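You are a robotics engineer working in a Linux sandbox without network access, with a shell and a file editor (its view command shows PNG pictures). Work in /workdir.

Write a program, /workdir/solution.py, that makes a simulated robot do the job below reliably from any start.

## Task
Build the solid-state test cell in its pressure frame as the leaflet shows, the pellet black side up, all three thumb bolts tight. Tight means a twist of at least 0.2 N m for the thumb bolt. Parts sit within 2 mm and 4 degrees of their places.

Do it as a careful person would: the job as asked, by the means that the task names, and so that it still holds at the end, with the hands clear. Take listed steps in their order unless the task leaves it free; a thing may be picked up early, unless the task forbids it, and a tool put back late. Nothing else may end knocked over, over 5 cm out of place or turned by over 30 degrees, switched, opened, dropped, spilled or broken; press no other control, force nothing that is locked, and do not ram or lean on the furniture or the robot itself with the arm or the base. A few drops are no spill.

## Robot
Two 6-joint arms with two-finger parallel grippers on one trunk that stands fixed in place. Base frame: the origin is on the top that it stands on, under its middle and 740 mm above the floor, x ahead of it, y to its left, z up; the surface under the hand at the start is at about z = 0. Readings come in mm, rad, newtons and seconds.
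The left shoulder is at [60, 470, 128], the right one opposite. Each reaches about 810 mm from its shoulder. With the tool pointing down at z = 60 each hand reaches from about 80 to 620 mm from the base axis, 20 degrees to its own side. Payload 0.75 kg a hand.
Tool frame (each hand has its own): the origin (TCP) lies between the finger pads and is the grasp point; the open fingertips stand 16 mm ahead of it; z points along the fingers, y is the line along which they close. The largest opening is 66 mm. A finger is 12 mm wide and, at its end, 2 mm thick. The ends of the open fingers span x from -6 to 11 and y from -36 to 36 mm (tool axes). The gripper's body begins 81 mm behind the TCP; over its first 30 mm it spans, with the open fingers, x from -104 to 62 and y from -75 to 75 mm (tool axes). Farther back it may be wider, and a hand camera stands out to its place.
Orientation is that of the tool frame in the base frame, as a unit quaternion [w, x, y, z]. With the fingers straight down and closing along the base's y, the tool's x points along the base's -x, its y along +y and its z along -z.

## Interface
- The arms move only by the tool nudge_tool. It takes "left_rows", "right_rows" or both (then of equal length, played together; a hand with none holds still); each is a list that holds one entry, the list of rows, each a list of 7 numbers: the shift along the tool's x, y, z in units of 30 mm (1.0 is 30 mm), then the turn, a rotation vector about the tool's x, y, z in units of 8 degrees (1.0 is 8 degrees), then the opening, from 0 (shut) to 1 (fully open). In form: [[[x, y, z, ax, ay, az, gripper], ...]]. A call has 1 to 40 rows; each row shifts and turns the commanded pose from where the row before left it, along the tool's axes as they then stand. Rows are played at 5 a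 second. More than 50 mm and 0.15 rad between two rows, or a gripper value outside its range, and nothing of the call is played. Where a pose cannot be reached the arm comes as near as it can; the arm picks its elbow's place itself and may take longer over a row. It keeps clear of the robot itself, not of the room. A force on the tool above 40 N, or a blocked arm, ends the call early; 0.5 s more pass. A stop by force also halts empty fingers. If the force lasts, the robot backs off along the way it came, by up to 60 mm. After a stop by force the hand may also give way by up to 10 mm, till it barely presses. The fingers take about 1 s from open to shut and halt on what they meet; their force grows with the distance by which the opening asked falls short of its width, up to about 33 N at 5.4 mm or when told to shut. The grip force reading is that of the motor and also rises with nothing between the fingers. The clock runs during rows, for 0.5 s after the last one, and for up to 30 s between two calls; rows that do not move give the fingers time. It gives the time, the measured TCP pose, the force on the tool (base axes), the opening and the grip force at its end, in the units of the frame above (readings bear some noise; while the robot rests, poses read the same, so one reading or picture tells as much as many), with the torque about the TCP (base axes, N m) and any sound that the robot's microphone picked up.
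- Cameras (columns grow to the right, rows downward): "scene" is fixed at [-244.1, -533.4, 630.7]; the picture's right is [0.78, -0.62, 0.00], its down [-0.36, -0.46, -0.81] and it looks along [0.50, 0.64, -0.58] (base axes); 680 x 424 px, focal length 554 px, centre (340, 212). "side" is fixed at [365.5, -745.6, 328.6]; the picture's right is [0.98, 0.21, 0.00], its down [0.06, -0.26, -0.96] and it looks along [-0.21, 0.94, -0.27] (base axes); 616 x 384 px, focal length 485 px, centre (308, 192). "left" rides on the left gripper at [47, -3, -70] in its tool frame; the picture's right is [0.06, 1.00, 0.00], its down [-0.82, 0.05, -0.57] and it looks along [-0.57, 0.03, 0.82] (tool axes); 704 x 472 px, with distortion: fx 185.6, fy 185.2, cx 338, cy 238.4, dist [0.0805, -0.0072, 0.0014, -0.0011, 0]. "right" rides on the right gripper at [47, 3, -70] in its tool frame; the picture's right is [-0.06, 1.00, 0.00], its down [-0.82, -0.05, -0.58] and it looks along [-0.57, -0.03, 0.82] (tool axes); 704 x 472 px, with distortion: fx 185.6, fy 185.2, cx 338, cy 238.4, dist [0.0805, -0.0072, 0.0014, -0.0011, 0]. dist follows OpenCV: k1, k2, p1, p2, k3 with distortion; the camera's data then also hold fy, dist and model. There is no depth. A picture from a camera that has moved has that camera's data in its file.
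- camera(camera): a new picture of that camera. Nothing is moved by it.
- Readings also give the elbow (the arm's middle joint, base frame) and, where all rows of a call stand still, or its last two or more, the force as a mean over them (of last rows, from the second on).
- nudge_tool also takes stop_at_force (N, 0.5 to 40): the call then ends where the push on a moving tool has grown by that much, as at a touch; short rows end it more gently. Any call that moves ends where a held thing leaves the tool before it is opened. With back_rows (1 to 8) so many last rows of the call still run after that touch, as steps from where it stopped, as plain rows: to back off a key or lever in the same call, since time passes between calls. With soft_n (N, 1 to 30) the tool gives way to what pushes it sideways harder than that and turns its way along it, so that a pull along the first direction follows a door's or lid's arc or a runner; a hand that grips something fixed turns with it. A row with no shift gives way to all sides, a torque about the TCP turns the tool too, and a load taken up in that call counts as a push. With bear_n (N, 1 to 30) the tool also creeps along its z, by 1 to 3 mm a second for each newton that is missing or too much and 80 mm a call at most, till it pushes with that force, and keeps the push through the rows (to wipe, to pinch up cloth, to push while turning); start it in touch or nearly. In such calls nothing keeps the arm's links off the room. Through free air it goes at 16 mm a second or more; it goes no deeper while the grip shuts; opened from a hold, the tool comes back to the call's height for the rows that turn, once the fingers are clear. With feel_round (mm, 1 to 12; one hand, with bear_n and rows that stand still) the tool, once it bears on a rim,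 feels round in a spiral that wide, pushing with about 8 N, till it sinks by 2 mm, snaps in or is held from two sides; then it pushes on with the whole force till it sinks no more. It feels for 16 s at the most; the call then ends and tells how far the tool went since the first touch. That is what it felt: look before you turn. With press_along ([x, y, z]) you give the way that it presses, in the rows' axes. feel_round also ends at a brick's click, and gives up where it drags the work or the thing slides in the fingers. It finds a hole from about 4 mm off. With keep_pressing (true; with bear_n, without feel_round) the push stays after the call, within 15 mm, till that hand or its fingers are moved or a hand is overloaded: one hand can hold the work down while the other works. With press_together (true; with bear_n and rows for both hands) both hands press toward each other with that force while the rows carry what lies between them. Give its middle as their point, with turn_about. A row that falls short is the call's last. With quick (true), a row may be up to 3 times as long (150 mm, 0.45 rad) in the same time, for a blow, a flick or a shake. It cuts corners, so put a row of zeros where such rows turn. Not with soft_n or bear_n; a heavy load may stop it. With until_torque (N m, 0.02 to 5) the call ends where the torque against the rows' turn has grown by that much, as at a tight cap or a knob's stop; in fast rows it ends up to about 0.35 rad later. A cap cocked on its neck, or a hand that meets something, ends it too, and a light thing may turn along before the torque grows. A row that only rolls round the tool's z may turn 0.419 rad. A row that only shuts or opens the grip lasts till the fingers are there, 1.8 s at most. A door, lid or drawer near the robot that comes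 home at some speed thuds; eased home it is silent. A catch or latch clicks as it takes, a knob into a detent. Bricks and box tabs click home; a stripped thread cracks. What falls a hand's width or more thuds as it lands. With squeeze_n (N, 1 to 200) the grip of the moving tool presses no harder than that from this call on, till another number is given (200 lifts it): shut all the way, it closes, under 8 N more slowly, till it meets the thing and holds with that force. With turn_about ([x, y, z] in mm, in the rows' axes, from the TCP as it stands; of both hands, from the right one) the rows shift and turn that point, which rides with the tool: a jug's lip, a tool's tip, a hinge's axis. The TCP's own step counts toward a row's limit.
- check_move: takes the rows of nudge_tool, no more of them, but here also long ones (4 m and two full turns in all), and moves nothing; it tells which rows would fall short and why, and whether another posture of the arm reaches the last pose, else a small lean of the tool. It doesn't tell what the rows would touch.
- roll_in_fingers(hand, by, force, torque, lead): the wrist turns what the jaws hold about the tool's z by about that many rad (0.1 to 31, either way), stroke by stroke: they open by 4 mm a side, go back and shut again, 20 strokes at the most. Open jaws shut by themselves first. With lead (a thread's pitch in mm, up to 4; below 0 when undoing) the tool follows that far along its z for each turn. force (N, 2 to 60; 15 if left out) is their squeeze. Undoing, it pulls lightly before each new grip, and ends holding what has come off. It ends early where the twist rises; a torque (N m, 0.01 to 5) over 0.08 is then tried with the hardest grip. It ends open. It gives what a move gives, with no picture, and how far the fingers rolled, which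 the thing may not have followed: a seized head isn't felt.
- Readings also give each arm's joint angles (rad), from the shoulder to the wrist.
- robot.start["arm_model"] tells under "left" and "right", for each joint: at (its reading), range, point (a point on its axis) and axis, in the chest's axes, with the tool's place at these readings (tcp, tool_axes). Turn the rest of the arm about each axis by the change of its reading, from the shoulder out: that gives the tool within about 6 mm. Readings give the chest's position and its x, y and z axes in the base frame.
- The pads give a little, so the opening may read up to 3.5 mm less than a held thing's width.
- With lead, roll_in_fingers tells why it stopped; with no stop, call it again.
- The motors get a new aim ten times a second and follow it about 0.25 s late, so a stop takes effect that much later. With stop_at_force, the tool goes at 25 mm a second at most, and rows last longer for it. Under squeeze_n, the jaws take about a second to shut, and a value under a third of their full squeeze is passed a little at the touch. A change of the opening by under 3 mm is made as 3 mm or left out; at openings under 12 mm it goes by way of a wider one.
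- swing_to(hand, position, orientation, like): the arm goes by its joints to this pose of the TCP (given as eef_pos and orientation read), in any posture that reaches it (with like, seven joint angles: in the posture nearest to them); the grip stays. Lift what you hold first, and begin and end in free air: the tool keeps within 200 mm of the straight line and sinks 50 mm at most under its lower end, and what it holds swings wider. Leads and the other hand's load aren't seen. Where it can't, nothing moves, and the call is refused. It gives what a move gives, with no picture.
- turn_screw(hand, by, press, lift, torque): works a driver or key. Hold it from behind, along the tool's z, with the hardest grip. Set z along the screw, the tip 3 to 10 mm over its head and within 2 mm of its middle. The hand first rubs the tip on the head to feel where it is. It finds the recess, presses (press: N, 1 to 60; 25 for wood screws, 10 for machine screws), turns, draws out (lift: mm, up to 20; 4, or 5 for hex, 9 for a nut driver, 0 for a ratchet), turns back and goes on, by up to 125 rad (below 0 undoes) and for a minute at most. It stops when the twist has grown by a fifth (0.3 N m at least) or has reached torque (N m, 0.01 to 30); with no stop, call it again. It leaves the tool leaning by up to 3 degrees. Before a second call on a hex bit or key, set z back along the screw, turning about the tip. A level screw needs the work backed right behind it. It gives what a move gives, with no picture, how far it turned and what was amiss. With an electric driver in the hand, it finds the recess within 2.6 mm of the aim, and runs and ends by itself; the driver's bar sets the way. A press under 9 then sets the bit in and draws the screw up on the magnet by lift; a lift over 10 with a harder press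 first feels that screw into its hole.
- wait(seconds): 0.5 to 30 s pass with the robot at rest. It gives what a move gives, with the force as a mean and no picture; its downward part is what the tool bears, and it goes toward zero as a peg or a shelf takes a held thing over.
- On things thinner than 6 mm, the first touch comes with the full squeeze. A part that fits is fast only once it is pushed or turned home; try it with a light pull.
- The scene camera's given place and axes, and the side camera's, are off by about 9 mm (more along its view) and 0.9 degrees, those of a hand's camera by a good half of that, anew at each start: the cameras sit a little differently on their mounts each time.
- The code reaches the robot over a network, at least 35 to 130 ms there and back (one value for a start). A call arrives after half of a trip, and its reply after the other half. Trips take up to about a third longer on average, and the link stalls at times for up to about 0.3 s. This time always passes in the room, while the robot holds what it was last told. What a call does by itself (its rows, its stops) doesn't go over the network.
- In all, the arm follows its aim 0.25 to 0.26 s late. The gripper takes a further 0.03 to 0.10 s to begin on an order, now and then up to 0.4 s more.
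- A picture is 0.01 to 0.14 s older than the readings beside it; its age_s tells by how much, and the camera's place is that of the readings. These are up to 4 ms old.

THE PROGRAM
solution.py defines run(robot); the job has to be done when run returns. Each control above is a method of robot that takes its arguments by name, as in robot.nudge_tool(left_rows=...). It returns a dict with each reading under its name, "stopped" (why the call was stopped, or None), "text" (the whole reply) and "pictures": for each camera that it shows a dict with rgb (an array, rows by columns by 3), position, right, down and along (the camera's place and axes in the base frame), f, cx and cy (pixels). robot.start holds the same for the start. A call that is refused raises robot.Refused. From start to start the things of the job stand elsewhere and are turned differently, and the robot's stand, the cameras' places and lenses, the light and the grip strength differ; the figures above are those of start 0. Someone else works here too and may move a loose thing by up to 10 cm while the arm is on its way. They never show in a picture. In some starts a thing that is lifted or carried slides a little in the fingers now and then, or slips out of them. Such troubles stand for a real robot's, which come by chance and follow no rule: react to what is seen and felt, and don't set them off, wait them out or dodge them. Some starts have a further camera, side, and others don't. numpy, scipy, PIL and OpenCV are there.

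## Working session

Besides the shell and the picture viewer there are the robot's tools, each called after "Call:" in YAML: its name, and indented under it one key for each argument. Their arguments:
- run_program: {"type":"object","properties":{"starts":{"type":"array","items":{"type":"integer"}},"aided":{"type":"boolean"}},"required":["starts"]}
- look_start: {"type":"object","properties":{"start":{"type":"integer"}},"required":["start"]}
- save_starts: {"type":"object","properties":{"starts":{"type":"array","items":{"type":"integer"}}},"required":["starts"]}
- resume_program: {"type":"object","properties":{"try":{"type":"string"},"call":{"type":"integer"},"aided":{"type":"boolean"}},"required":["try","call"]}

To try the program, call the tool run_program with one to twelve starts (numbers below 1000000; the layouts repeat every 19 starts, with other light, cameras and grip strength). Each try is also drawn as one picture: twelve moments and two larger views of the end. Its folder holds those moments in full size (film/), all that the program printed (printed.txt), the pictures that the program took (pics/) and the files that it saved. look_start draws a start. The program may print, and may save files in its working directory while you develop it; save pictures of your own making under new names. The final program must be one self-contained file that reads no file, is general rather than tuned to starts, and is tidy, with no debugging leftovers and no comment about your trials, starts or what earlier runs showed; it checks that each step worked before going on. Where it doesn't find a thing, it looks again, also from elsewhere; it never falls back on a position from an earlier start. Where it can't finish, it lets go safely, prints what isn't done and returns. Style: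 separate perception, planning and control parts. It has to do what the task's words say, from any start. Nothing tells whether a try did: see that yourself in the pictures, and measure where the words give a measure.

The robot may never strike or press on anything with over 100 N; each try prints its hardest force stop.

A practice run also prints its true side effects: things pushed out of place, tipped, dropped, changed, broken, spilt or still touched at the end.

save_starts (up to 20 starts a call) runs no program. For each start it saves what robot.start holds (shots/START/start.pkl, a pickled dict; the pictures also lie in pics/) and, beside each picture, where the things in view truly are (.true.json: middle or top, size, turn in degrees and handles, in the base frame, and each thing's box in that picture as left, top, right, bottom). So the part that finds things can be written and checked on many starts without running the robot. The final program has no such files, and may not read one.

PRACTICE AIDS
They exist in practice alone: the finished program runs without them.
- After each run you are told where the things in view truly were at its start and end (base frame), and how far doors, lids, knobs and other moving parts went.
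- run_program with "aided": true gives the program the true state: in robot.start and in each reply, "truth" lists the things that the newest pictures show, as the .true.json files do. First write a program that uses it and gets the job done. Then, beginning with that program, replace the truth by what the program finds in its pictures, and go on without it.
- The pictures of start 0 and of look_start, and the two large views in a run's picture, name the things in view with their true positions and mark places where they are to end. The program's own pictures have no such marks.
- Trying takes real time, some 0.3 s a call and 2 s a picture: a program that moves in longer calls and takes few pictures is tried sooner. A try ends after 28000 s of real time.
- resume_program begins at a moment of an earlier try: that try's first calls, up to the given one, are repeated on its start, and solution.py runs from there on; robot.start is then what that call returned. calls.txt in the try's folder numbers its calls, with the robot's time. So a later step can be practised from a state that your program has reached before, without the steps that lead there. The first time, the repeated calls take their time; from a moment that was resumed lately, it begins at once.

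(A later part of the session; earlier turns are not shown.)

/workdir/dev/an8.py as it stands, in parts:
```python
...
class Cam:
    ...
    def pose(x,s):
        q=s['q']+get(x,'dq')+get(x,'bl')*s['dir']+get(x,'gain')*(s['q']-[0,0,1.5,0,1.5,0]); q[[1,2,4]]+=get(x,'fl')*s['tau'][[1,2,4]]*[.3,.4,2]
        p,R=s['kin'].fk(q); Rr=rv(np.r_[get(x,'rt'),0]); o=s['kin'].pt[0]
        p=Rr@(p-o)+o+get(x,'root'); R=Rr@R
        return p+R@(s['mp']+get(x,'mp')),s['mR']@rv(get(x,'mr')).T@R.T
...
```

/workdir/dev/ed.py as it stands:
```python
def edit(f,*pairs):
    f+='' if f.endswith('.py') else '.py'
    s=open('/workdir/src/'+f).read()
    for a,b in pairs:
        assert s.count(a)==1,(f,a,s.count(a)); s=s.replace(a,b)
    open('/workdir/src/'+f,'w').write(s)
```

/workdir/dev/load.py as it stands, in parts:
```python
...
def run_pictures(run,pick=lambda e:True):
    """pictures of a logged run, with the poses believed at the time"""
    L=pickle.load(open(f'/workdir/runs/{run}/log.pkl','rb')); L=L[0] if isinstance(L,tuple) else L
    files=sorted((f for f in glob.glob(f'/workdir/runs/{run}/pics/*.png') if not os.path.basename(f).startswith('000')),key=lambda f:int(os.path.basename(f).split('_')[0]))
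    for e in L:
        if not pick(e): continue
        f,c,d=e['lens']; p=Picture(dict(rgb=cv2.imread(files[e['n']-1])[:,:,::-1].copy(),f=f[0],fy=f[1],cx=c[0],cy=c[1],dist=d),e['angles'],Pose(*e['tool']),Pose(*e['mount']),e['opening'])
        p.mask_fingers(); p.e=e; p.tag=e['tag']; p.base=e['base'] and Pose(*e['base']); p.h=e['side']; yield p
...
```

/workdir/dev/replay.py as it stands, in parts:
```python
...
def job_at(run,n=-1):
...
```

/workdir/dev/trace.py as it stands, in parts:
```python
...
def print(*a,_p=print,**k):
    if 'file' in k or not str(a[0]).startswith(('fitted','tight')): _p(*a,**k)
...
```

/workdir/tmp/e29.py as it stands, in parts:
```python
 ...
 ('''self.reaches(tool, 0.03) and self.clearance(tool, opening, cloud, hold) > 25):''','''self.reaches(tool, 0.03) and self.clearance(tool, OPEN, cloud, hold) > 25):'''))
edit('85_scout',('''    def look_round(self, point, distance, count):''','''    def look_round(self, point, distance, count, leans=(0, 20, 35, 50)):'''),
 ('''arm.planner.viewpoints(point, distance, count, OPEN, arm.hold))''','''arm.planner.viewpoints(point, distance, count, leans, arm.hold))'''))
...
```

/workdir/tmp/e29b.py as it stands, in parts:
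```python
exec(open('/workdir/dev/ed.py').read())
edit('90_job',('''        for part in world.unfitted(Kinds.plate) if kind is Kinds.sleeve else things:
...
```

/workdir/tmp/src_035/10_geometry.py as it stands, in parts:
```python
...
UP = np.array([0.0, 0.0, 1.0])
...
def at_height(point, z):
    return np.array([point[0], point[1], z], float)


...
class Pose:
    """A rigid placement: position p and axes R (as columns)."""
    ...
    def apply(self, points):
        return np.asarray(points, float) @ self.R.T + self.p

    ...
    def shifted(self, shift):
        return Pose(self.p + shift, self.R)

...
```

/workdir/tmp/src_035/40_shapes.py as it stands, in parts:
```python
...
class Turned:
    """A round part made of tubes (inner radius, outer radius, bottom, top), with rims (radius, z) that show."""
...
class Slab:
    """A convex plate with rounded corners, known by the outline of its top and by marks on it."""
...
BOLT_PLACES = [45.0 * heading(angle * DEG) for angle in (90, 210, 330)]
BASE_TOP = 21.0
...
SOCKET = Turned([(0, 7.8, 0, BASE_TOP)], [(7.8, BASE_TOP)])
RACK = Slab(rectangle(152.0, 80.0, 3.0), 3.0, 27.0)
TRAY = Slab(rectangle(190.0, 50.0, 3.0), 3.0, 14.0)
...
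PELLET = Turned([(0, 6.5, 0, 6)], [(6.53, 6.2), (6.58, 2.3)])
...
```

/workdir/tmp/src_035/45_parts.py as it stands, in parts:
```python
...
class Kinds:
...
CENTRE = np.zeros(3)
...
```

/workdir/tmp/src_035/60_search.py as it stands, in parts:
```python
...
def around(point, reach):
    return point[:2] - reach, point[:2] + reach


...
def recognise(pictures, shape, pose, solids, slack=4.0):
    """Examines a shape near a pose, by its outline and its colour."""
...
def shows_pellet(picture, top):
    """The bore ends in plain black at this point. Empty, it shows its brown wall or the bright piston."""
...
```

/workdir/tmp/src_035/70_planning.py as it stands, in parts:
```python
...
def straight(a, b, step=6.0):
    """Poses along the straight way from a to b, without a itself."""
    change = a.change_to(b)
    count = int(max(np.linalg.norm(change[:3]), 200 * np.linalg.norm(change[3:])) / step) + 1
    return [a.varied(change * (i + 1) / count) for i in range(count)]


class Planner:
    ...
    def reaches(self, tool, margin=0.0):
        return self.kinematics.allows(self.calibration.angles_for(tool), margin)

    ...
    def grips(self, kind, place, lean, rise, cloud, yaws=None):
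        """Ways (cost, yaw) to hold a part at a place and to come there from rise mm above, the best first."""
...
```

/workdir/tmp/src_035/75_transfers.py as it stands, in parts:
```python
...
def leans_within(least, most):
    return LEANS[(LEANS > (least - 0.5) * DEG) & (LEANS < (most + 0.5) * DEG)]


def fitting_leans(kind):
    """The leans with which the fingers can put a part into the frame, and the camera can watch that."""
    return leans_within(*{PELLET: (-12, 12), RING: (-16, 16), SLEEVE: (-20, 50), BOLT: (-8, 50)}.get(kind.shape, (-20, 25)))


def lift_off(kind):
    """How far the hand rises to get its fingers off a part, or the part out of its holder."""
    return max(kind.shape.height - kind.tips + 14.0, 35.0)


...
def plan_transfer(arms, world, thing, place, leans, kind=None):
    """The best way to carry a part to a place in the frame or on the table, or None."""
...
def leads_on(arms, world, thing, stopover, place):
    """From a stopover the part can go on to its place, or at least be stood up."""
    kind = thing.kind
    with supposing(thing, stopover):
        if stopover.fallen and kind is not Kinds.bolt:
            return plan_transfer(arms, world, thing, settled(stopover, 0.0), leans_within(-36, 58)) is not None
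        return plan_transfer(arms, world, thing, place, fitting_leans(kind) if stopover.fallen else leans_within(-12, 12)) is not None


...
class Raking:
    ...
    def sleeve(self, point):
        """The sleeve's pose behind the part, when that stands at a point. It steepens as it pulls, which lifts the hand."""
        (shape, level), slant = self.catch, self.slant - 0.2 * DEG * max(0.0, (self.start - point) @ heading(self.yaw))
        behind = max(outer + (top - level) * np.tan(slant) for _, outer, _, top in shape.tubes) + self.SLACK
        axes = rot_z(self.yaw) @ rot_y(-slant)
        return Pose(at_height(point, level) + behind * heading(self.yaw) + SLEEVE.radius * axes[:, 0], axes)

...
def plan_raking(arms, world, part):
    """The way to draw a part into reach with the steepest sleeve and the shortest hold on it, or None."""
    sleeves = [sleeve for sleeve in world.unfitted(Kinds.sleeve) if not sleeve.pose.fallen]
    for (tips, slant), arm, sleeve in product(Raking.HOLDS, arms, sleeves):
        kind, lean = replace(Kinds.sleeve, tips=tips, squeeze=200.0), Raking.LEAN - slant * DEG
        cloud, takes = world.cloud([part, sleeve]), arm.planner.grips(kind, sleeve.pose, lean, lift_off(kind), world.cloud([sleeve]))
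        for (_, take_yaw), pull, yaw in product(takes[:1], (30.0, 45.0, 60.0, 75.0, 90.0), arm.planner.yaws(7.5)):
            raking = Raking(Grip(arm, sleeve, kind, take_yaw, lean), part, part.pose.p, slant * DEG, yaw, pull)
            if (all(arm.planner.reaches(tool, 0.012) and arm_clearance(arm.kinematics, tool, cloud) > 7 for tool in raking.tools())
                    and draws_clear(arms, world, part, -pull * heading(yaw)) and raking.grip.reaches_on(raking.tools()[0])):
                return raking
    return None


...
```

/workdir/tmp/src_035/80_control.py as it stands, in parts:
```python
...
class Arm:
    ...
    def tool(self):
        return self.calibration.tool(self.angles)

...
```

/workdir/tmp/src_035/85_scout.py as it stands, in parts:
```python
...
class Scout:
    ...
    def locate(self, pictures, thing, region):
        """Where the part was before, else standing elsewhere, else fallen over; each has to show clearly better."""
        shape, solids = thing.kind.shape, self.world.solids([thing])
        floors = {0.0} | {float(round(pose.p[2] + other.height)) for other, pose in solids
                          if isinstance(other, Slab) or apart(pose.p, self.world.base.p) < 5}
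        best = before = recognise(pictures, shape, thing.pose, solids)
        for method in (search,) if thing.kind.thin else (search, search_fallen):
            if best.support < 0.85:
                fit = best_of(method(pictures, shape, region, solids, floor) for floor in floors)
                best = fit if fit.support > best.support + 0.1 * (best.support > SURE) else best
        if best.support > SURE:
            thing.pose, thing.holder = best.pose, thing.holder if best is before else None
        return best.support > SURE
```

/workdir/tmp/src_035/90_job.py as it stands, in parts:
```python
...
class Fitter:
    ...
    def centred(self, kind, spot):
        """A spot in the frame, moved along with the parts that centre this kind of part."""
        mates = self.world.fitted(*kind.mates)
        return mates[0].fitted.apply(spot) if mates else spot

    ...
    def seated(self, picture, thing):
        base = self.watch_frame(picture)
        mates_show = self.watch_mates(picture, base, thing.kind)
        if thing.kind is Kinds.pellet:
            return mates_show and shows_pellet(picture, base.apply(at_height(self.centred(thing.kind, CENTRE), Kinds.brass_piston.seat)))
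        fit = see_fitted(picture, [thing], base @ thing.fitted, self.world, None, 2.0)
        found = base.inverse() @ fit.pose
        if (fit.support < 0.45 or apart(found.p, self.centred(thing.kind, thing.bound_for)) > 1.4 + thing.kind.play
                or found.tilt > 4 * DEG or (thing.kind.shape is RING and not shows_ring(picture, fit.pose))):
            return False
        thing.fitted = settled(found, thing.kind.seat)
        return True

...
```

```bash
cd /workdir; cat dev/load.py; cat dev/mk.sh; grep -n "def unexplained" -A22 src/30_picture.py; awk 'length>130{print FILENAME":"FNR": "length}' src/*.py; sed -n 143p src/80_control.py; cat src/00_head.py
```

```text
import glob,pickle,sys
for f in sorted(glob.glob('/workdir/src/*.py')): exec(compile(open(f).read(),f,'exec'))
np.set_printoptions(linewidth=220,suppress=True,precision=2)
def old_pictures(run):
    """pictures of the early data runs with nominal poses"""
    L=pickle.load(open(f'/workdir/runs/{run}/log.pkl','rb')); st=L[0]['r']; last=st; out=[]
    K={h:Kinematics(st['arm_model'][h],np.array([0,0,128.])) for h in('left','right')}
    rd=lambda r,h:np.array(r[h+'_joint angles'])[JOINTS]*K[h].signs
    M={h:Pose(st[h+'_eef_pos'],Rotation.from_quat(np.roll(st[h+'_orientation'],-1)).as_matrix()).inverse()@camera_pose(st['pictures'][h]) for h in K}
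    for e in L:
        if 'left_eef_pos' in e['r']: last=e['r']
        if e['call']=='camera' and e['kw']['camera'] in K:
            h=e['kw']['camera']; a=rd(last,h)
            p=Picture(e['r']['pictures'][h],a,K[h].forward(a),M[h],last[h+'_opening']); p.h=h; p.tag=e['tag']; p.truth=e['r'].get('truth'); out.append(p)
    return out,K,M,st
def sheet(ims,cols,name):
    ims=list(ims)
    while len(ims)%cols: ims.append(ims[0]*0)
    cv2.imwrite(name,np.vstack([np.hstack(ims[i:i+cols]) for i in range(0,len(ims),cols)]))
def crop(pic,pts,size=300,half=None,extra=(),centre=None):
    uv=pic.project(pts); c=(uv.min(0)+uv.max(0))/2 if centre is None else centre; half=half or np.ptp(uv,axis=0).max()/2+8; k=size/(2*half)
    A=np.array([[k,0,size/2-k*c[0]],[0,k,size/2-k*c[1]]]); im=cv2.warpAffine(np.ascontiguousarray(pic.rgb[:,:,::-1]),A,(size,size),flags=cv2.INTER_CUBIC)
    for col,P in[((0,0,255),pts)]+list(extra):
        if len(P):
            for u in pic.project(P)@A[:,:2].T+A[:,2]: cv2.circle(im,(int(u[0]*4),int(u[1]*4)),4,col,-1,cv2.LINE_AA,2)
    return im

def old_calibrated(st_,fingers=True):
    P,K,M,st=old_pictures(f'011_start{st_}'); C={h:Calibration(K[h],M[h]) for h in K}
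    t=[t for t in st['truth'] if t['name']=='pressure frame base'][0]; base=Pose(at_height(t['centre'],0),rot_z(t['yaw']*DEG))
    def update():
        for p in P: p.tool=C[p.h].tool(p.angles); p.mount=C[p.h].mount; p.mask_fingers()
    if fingers:
        for h in K:
            for p in [p for p in P if p.h==h and p.tag=='survey'][:2]:
                f=find_fingertips(p)
                if f.support>.6: C[h].note_fingers(p,f)
        base=calibrate(list(C.values()),base)
    update()
    for search,doubt in((35,[15]*3+[.05]*3),(4,[3]*3+[.02]*3)):
        for h in K: C[h].base_sightings=[]
        for p in P:
            f=fit_pose(p,BASE,base,doubt,search); p.basefit=f
            if f.support*f.points>(100 if search>10 else 70) and f.support>.75: C[p.h].note_base(p,f)
        base=calibrate(list(C.values()),base); update()
    return P,C,base,st
def calibrated_pictures():
    D=pickle.load(open('/workdir/tmp/cal.pkl','rb'))
    for s,(P,base,truth) in D.items():
        for p in P: p.start=s; p.base=base; yield p
def revive(p):
    q=Picture(dict(rgb=p.rgb,f=p.focal[0],fy=p.focal[1],cx=p.centre[0],cy=p.centre[1],dist=p.distortion),p.angles,p.tool,p.mount,p.opening); q.mask_fingers()
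    for k in('tag','truth','h','start','base'): setattr(q,k,getattr(p,k,None))
    return q

import os
def run_pictures(run,pick=lambda e:True):
    """pictures of a logged run, with the poses believed at the time"""
    L=pickle.load(open(f'/workdir/runs/{run}/log.pkl','rb')); L=L[0] if isinstance(L,tuple) else L
    files=sorted((f for f in glob.glob(f'/workdir/runs/{run}/pics/*.png') if not os.path.basename(f).startswith('000')),key=lambda f:int(os.path.basename(f).split('_')[0]))
    for e in L:
        if not pick(e): continue
        f,c,d=e['lens']; p=Picture(dict(rgb=cv2.imread(files[e['n']-1])[:,:,::-1].copy(),f=f[0],fy=f[1],cx=c[0],cy=c[1],dist=d),e['angles'],Pose(*e['tool']),Pose(*e['mount']),e['opening'])
        p.mask_fingers(); p.e=e; p.tag=e['tag']; p.base=e['base'] and Pose(*e['base']); p.h=e['side']; yield p
def zoom(p,point,half=45,size=300,label=None,pts=()):
    c=p.project(np.array(point,float)); k=size/(2*half); A=np.array([[-k,0,size/2+k*c[0]],[0,-k,size/2+k*c[1]]])
    im=cv2.warpAffine(np.ascontiguousarray(p.rgb[:,:,::-1]),A,(size,size),flags=cv2.INTER_CUBIC)
    if len(pts):
        for u in p.project(pts)@A[:,:2].T+A[:,2]: cv2.circle(im,(int(u[0]*4),int(u[1]*4)),4,(0,0,255),-1,cv2.LINE_AA,2)
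    cv2.putText(im,label or p.tag,(3,12),0,.45,(0,255,255),1); return im

def survey_set(run,calibrated=True):
    """survey pictures with the run's final calibration recovered from its logged base pictures"""
    s=int(run.split('start')[1]); st=pickle.load(open(f'/workdir/shots/{s if s<38 else s%19}/start.pkl','rb'))
    class R: start=st
    W=World(); L=Link(R); A={h:Arm(L,h,W) for h in('left','right')}
    P=list(run_pictures(run,lambda e:e['tag'] in('survey','fingers','base')))
    for h in A: A[h].calibration.nominal_mount=[p for p in P if p.h==h][0].mount
    for p in P: p.arm=A[p.h]
    def update():
        for p in P: p.tool=p.arm.calibration.tool(p.angles); p.mount=p.arm.calibration.mount; p.mask_fingers()
    update()
    for p in P:
        if p.tag=='fingers':
            f=find_fingertips(p)
            if f.support>.6: p.arm.calibration.note_fingers(p,f)
    C=[a.calibration for a in A.values()]; base=calibrate(C,P[0].base); update()
    if calibrated:
        for search,doubt in((35,[15]*3+[.05]*3),(4,[3]*3+[.02]*3)):
            for c in C: c.base_sightings=[]
            for p in P:
                if p.tag=='base' or calibrated=='all':
                    f=fit_pose(p,BASE,base,doubt,search)
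                    if f.support*f.points>70 and f.support>.7: p.arm.calibration.note_base(p,f)
            base=calibrate(C,base); update()
    return P,A,base
#!/bin/sh
cd /workdir; cat src/*.py "$@" > solution.py; python3 -m py_compile solution.py
66:    def unexplained(self, solids, floor):
67-        """A mask without the known solids; of those that carry things at this height, only the outline is left out."""
68-        mask = 1 - self.masked
69-        for shape, pose in solids:
70-            pixels = self.project(pose.apply(shape.surface))
71-            pixels = pixels[np.all((pixels > -60) & (pixels < self.size + 60), axis=1)].astype(np.int32)
72-            if len(pixels) > 2:
73-                cv2.polylines(mask, [cv2.convexHull(pixels)], True, 0, 9)
74-                if abs(pose.p[2] + shape.height - floor) > 0.6:
75-                    cv2.fillConvexPoly(mask, cv2.convexHull(pixels), 0)
76-        return mask
77-
78-    def shows(self, pixels):
79-        inside = np.all((pixels > 3) & (pixels < self.size - 4), axis=-1)
80-        index = np.where(inside[..., None], pixels + 0.5, 0).astype(int)
81-        return inside & (self.masked[index[..., 1], index[..., 0]] == 0)
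82-
83-    def normals(self, points, tangents):
84-        pixels = self.project(points)
85-        return pixels, unit(self.project(points + 0.1 * tangents) - pixels)[..., ::-1] * [1, -1]
86-
87-    def nearest_edges(self, pixels, normals, reach):
88-        """For each pixel, the offset along its normal to a strong edge nearby, and that edge's worth."""
src/40_shapes.py:94: 132
src/60_search.py:262: 131
src/75_transfers.py:141: 134
src/75_transfers.py:243: 133
src/75_transfers.py:246: 131
src/80_control.py:143: 135
src/90_job.py:23: 131
src/90_job.py:53: 131
src/90_job.py:239: 137
        way = list(takewhile(lambda tool: self.planner.reaches(tool, -0.05), straight(self.tool, self.tool.shifted(UP * height), 3.0)))
"""Builds the solid-state test cell in its pressure frame and tightens the three thumb bolts.

Perception fits the parts' outlines to the hand cameras' pictures; the same pictures give the arms' errors.
Planning chooses an arm, a grip and a free way for each part, and a stopover where it is hard to get at.
Control moves the soft arms, fits the parts in the leaflet's order and checks each one before going on.
Lengths are in mm and angles in rad, in the robot's base frame unless told otherwise.
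"""
```

```bash
cd /workdir; cat dev/replay.py | head -60; cat dev/resume.py | head -50; for s in 97 108 117; do grep -E "SEAT|GIVE|END" runs/035_start$s/notes.txt | awk '{printf "%s ", $0; if (NR%6==0) print ""}' | cut -c1-260; echo; tail -3 runs/035_start$s/printed.txt | tr '\n' ';'; echo; done
```

```text
# job_at(run, n): a Job with the world and calibration of a logged moment
exec(open('/workdir/dev/an45.py').read().split("if __name__")[0]); import time
def job_at(run,n=-1):
    L,M=pickle.load(open(f'/workdir/runs/{run}/log.pkl','rb')); e=L[n-1 if n>0 else n]; s=int(run.split('start')[1])
    class R: start=pickle.load(open(f'/workdir/shots/{s if s<38 else s%19}/start.pkl','rb'))
    j=Job(R); w=j.world; o=world_of(e); w.base,w.things,w.fixtures=o.base,o.things,o.fixtures
    for h,c in CONTENTS.items():
        for t in w.things:
            if any(t.kind is k and np.linalg.norm(t.pose.p-w.fixtures[h].apply(np.array(p)))<12 for k,p in c): t.holder=h
    for a in j.arms: a.calibration.values[:]=[m for m in M if m[1]==a.side][-1][11]
    return j
# resume.py RUN TIME > state.py : rebuilds the Job of a logged run at a moment, for resume_program
import pickle,sys,base64,numpy as np
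run,t=sys.argv[1],float(sys.argv[2]); s=int(run.split('start')[1])
L,M=pickle.load(open(f'/workdir/runs/{run}/log.pkl','rb')); L=[e for e in L if e['t']<=t]; M=[m for m in M if m[6]<=t]
st=pickle.load(open(f'/workdir/shots/{s if s<38 else s%19}/start.pkl','rb'))
st={k:v for k,v in st.items() if k not in('pictures','text')}|{'pictures':{h:{k:v for k,v in st['pictures'][h].items() if k!='rgb'} for h in('left','right')}}
arms={h:dict(mount=[e for e in L if e['side']==h][-1]['mount'],move=[m for m in M if m[1]==h][-1]) for h in('left','right')}
print('STATE=%r'%base64.b64encode(pickle.dumps((st,arms,L[-1]))))
print('''
import base64,pickle
def resumed(robot):
    st,arms,e=pickle.loads(base64.b64decode(STATE)); K={k.name:k for k in vars(Kinds).values() if isinstance(k,Kind)}
    class R: start=st
    j=Job(R); w=j.world; link=j.arms[0].link; link.robot=robot; link.readings=robot.start; w.base=Pose(*e['base'])
    for n,p,Rm,f in e['things']:
        t=Thing(K[n],Pose(p,Rm)); t.fitted=w.base.inverse()@t.pose if f else None; t.bound_for=CENTRE if f else None; w.things.append(t)
    for s,(p,Rm) in zip((RACK,TRAY,LEAFLET),e['fixtures']): w.fixtures[s]=Pose(p,Rm)
    for h,c in CONTENTS.items():
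        for t in w.things:
            if any(t.kind is k and np.linalg.norm(t.pose.p-w.fixtures[h].apply(np.array(p)))<12 for k,p in c): t.holder=h
    for a in j.arms:
        m=arms[a.side]['move']; a.calibration.values=m[11].copy(); a.calibration.values[10:]=0; a.calibration.nominal_mount=Pose(*arms[a.side]['mount'])
        a.aimed,a.bias,a.grip=m[3],m[8],min(a.opening,OPEN)
    return j,e
''')
 229 SEAT white cup True  277 SEAT steel piston True  340 SEAT lower seal ring True  431 SEAT cell body True  485 SEAT steel jacket True  544 SEAT pellet True 
 593 SEAT upper seal ring True  657 SEAT brass piston True  696 SEAT black cap True  809 SEAT spacer sleeve True  858 SEAT spacer sleeve True  898 SEAT spacer sleeve True 
 937 SEAT pressure plate True 1014 SEAT thumb bolt True 1075 SEAT thumb bolt True 1138 SEAT thumb bolt True 1646 END 


 264 SEAT white cup True  356 SEAT steel piston True  423 SEAT lower seal ring True  473 SEAT cell body True  523 SEAT steel jacket True  577 SEAT pellet True 
 636 SEAT upper seal ring True  679 SEAT brass piston True  725 SEAT black cap True  780 SEAT spacer sleeve True  831 SEAT spacer sleeve True  877 SEAT spacer sleeve True 
 918 SEAT pressure plate True  995 SEAT thumb bolt True 1059 SEAT thumb bolt True 1129 SEAT thumb bolt True 1778 END 

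trouble: the white cup is not where it was;
 229 SEAT white cup True  272 SEAT steel piston True  350 SEAT lower seal ring True  395 SEAT cell body True  445 SEAT steel jacket True  494 SEAT pellet True 
 551 SEAT upper seal ring True  604 SEAT brass piston True  656 SEAT black cap True  713 SEAT spacer sleeve True  763 SEAT spacer sleeve True  934 SEAT spacer sleeve True 
 978 SEAT pressure plate True 1061 SEAT thumb bolt True 1129 SEAT thumb bolt True 1200 SEAT thumb bolt True 1728 END 
```

```bash
cd /workdir; sed -n 92,95p src/40_shapes.py; sed -n 141,146p src/80_control.py; cat > tmp/e1.py <<'EOF'
exec(open('/workdir/dev/ed.py').read())
edit('40_shapes',("RACK = Slab(","SOCKET_LID = Turned([(0, 5, 0, 1)], [(5, 1)])        # keeps a search off a socket\nRACK = Slab("))
edit('85_scout',("""        best = before = recognise(pictures, shape, thing.pose, solids)
""","""        if shape is PELLET:         # the base's dark sockets look much like it
            solids += [(SOCKET_LID, self.world.base @ Pose(at_height(place, BASE_TOP))) for place in BOLT_PLACES]
        best = before = recognise(pictures, shape, thing.pose, solids)
"""))
edit('75_transfers',("""        return plan_transfer(arms, world, thing, place, fitting_leans(kind) if stopover.fallen else leans_within(-12, 12)) is not None
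""","""        leans = fitting_leans(kind) if stopover.fallen else leans_within(-12, 12)
        return plan_transfer(arms, world, thing, place, leans) is not None
"""),
("""        cloud, takes = world.cloud([part, sleeve]), arm.planner.grips(kind, sleeve.pose, lean, lift_off(kind), world.cloud([sleeve]))
""","""        takes = arm.planner.grips(kind, sleeve.pose, lean, lift_off(kind), world.cloud([sleeve]))
        cloud = world.cloud([part, sleeve])
"""))
edit('80_control',("""        way = list(takewhile(lambda tool: self.planner.reaches(tool, -0.05), straight(self.tool, self.tool.shifted(UP * height), 3.0)))
""","""        upward = straight(self.tool, self.tool.shifted(UP * height), 3.0)
        way = list(takewhile(lambda tool: self.planner.reaches(tool, -0.05), upward))
"""))
edit('90_job',("""            return mates_show and shows_pellet(picture, base.apply(at_height(self.centred(thing.kind, CENTRE), Kinds.brass_piston.seat)))
""","""            top = at_height(self.centred(thing.kind, CENTRE), thing.kind.seat + PELLET.height)
            return mates_show and shows_pellet(picture, base.apply(top))
"""))
EOF
python3 tmp/e1.py; cat > tmp/t_sock.py <<'EOF'
exec(open('/workdir/dev/replay.py').read())
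for run,ns in (('035_start113',(74,75,76)),('035_start113',(80,81,82)),('035_start109',None)):
    if ns is None:
        L,M=pickle.load(open(f'/workdir/runs/{run}/log.pkl','rb')); ns=[e['n'] for e in L if 524<e['t']<=543.5]
    j=job_at(run,ns[-1]); P=list(run_pictures(run,lambda e:e['n'] in ns))
    t=[t for t in j.world.things if t.kind is Kinds.pellet][0]
    t0=time.time(); r=j.scout.locate(P,t,around(t.pose.p if '109' in run else j.world.base.p,150.0)); print(run,ns,r,t.pose.p,round(time.time()-t0,1))
EOF
python3 tmp/t_sock.py
```

```text
                 for (out, up, offset), (a, b) in zip(hull.equations, hull.points[hull.simplices])
                 if (out > 0.1 or (up > 0.99 and len(self.tubes) > 1)) and 0 < (centre - a) @ (b - a) < (b - a) @ (b - a)]
        return sorted((rest.shifted(-at_height(rest.R[:, 2] * self.height / 2, 0.0)) for rest in rests), key=lambda rest: rest.tilt)

    def rise(self, height):
        """Straight up, as far as the arm reaches."""
        way = list(takewhile(lambda tool: self.planner.reaches(tool, -0.05), straight(self.tool, self.tool.shifted(UP * height), 3.0)))
        if way and height > 0.5:
            self.follow([way], 50.0)

035_start113 (74, 75, 76) False [422.01 215.31  22.  ] 1.5
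035_start113 (80, 81, 82) True [286.94 -79.38  21.  ] 1.2
035_start109 [77, 78, 79] True [297.43 211.04  22.  ] 0.1
```

```bash
cd /workdir; sh dev/mk.sh; python3 dev/lint.py 2>&1 | tail -5; grep -n "open(\|pickle\|truth\|trace" solution.py | head; cp solution.py tmp/clean_036.py; rm -rf tmp/src_036; cp -r src tmp/src_036; wc solution.py
```

```text
unused local found in missing_sleeves
unused local link in __init__
unused local fallen in fit
unused globals ['run']
long lines 5 lines 2714
  2714  15947 135418 solution.py
```

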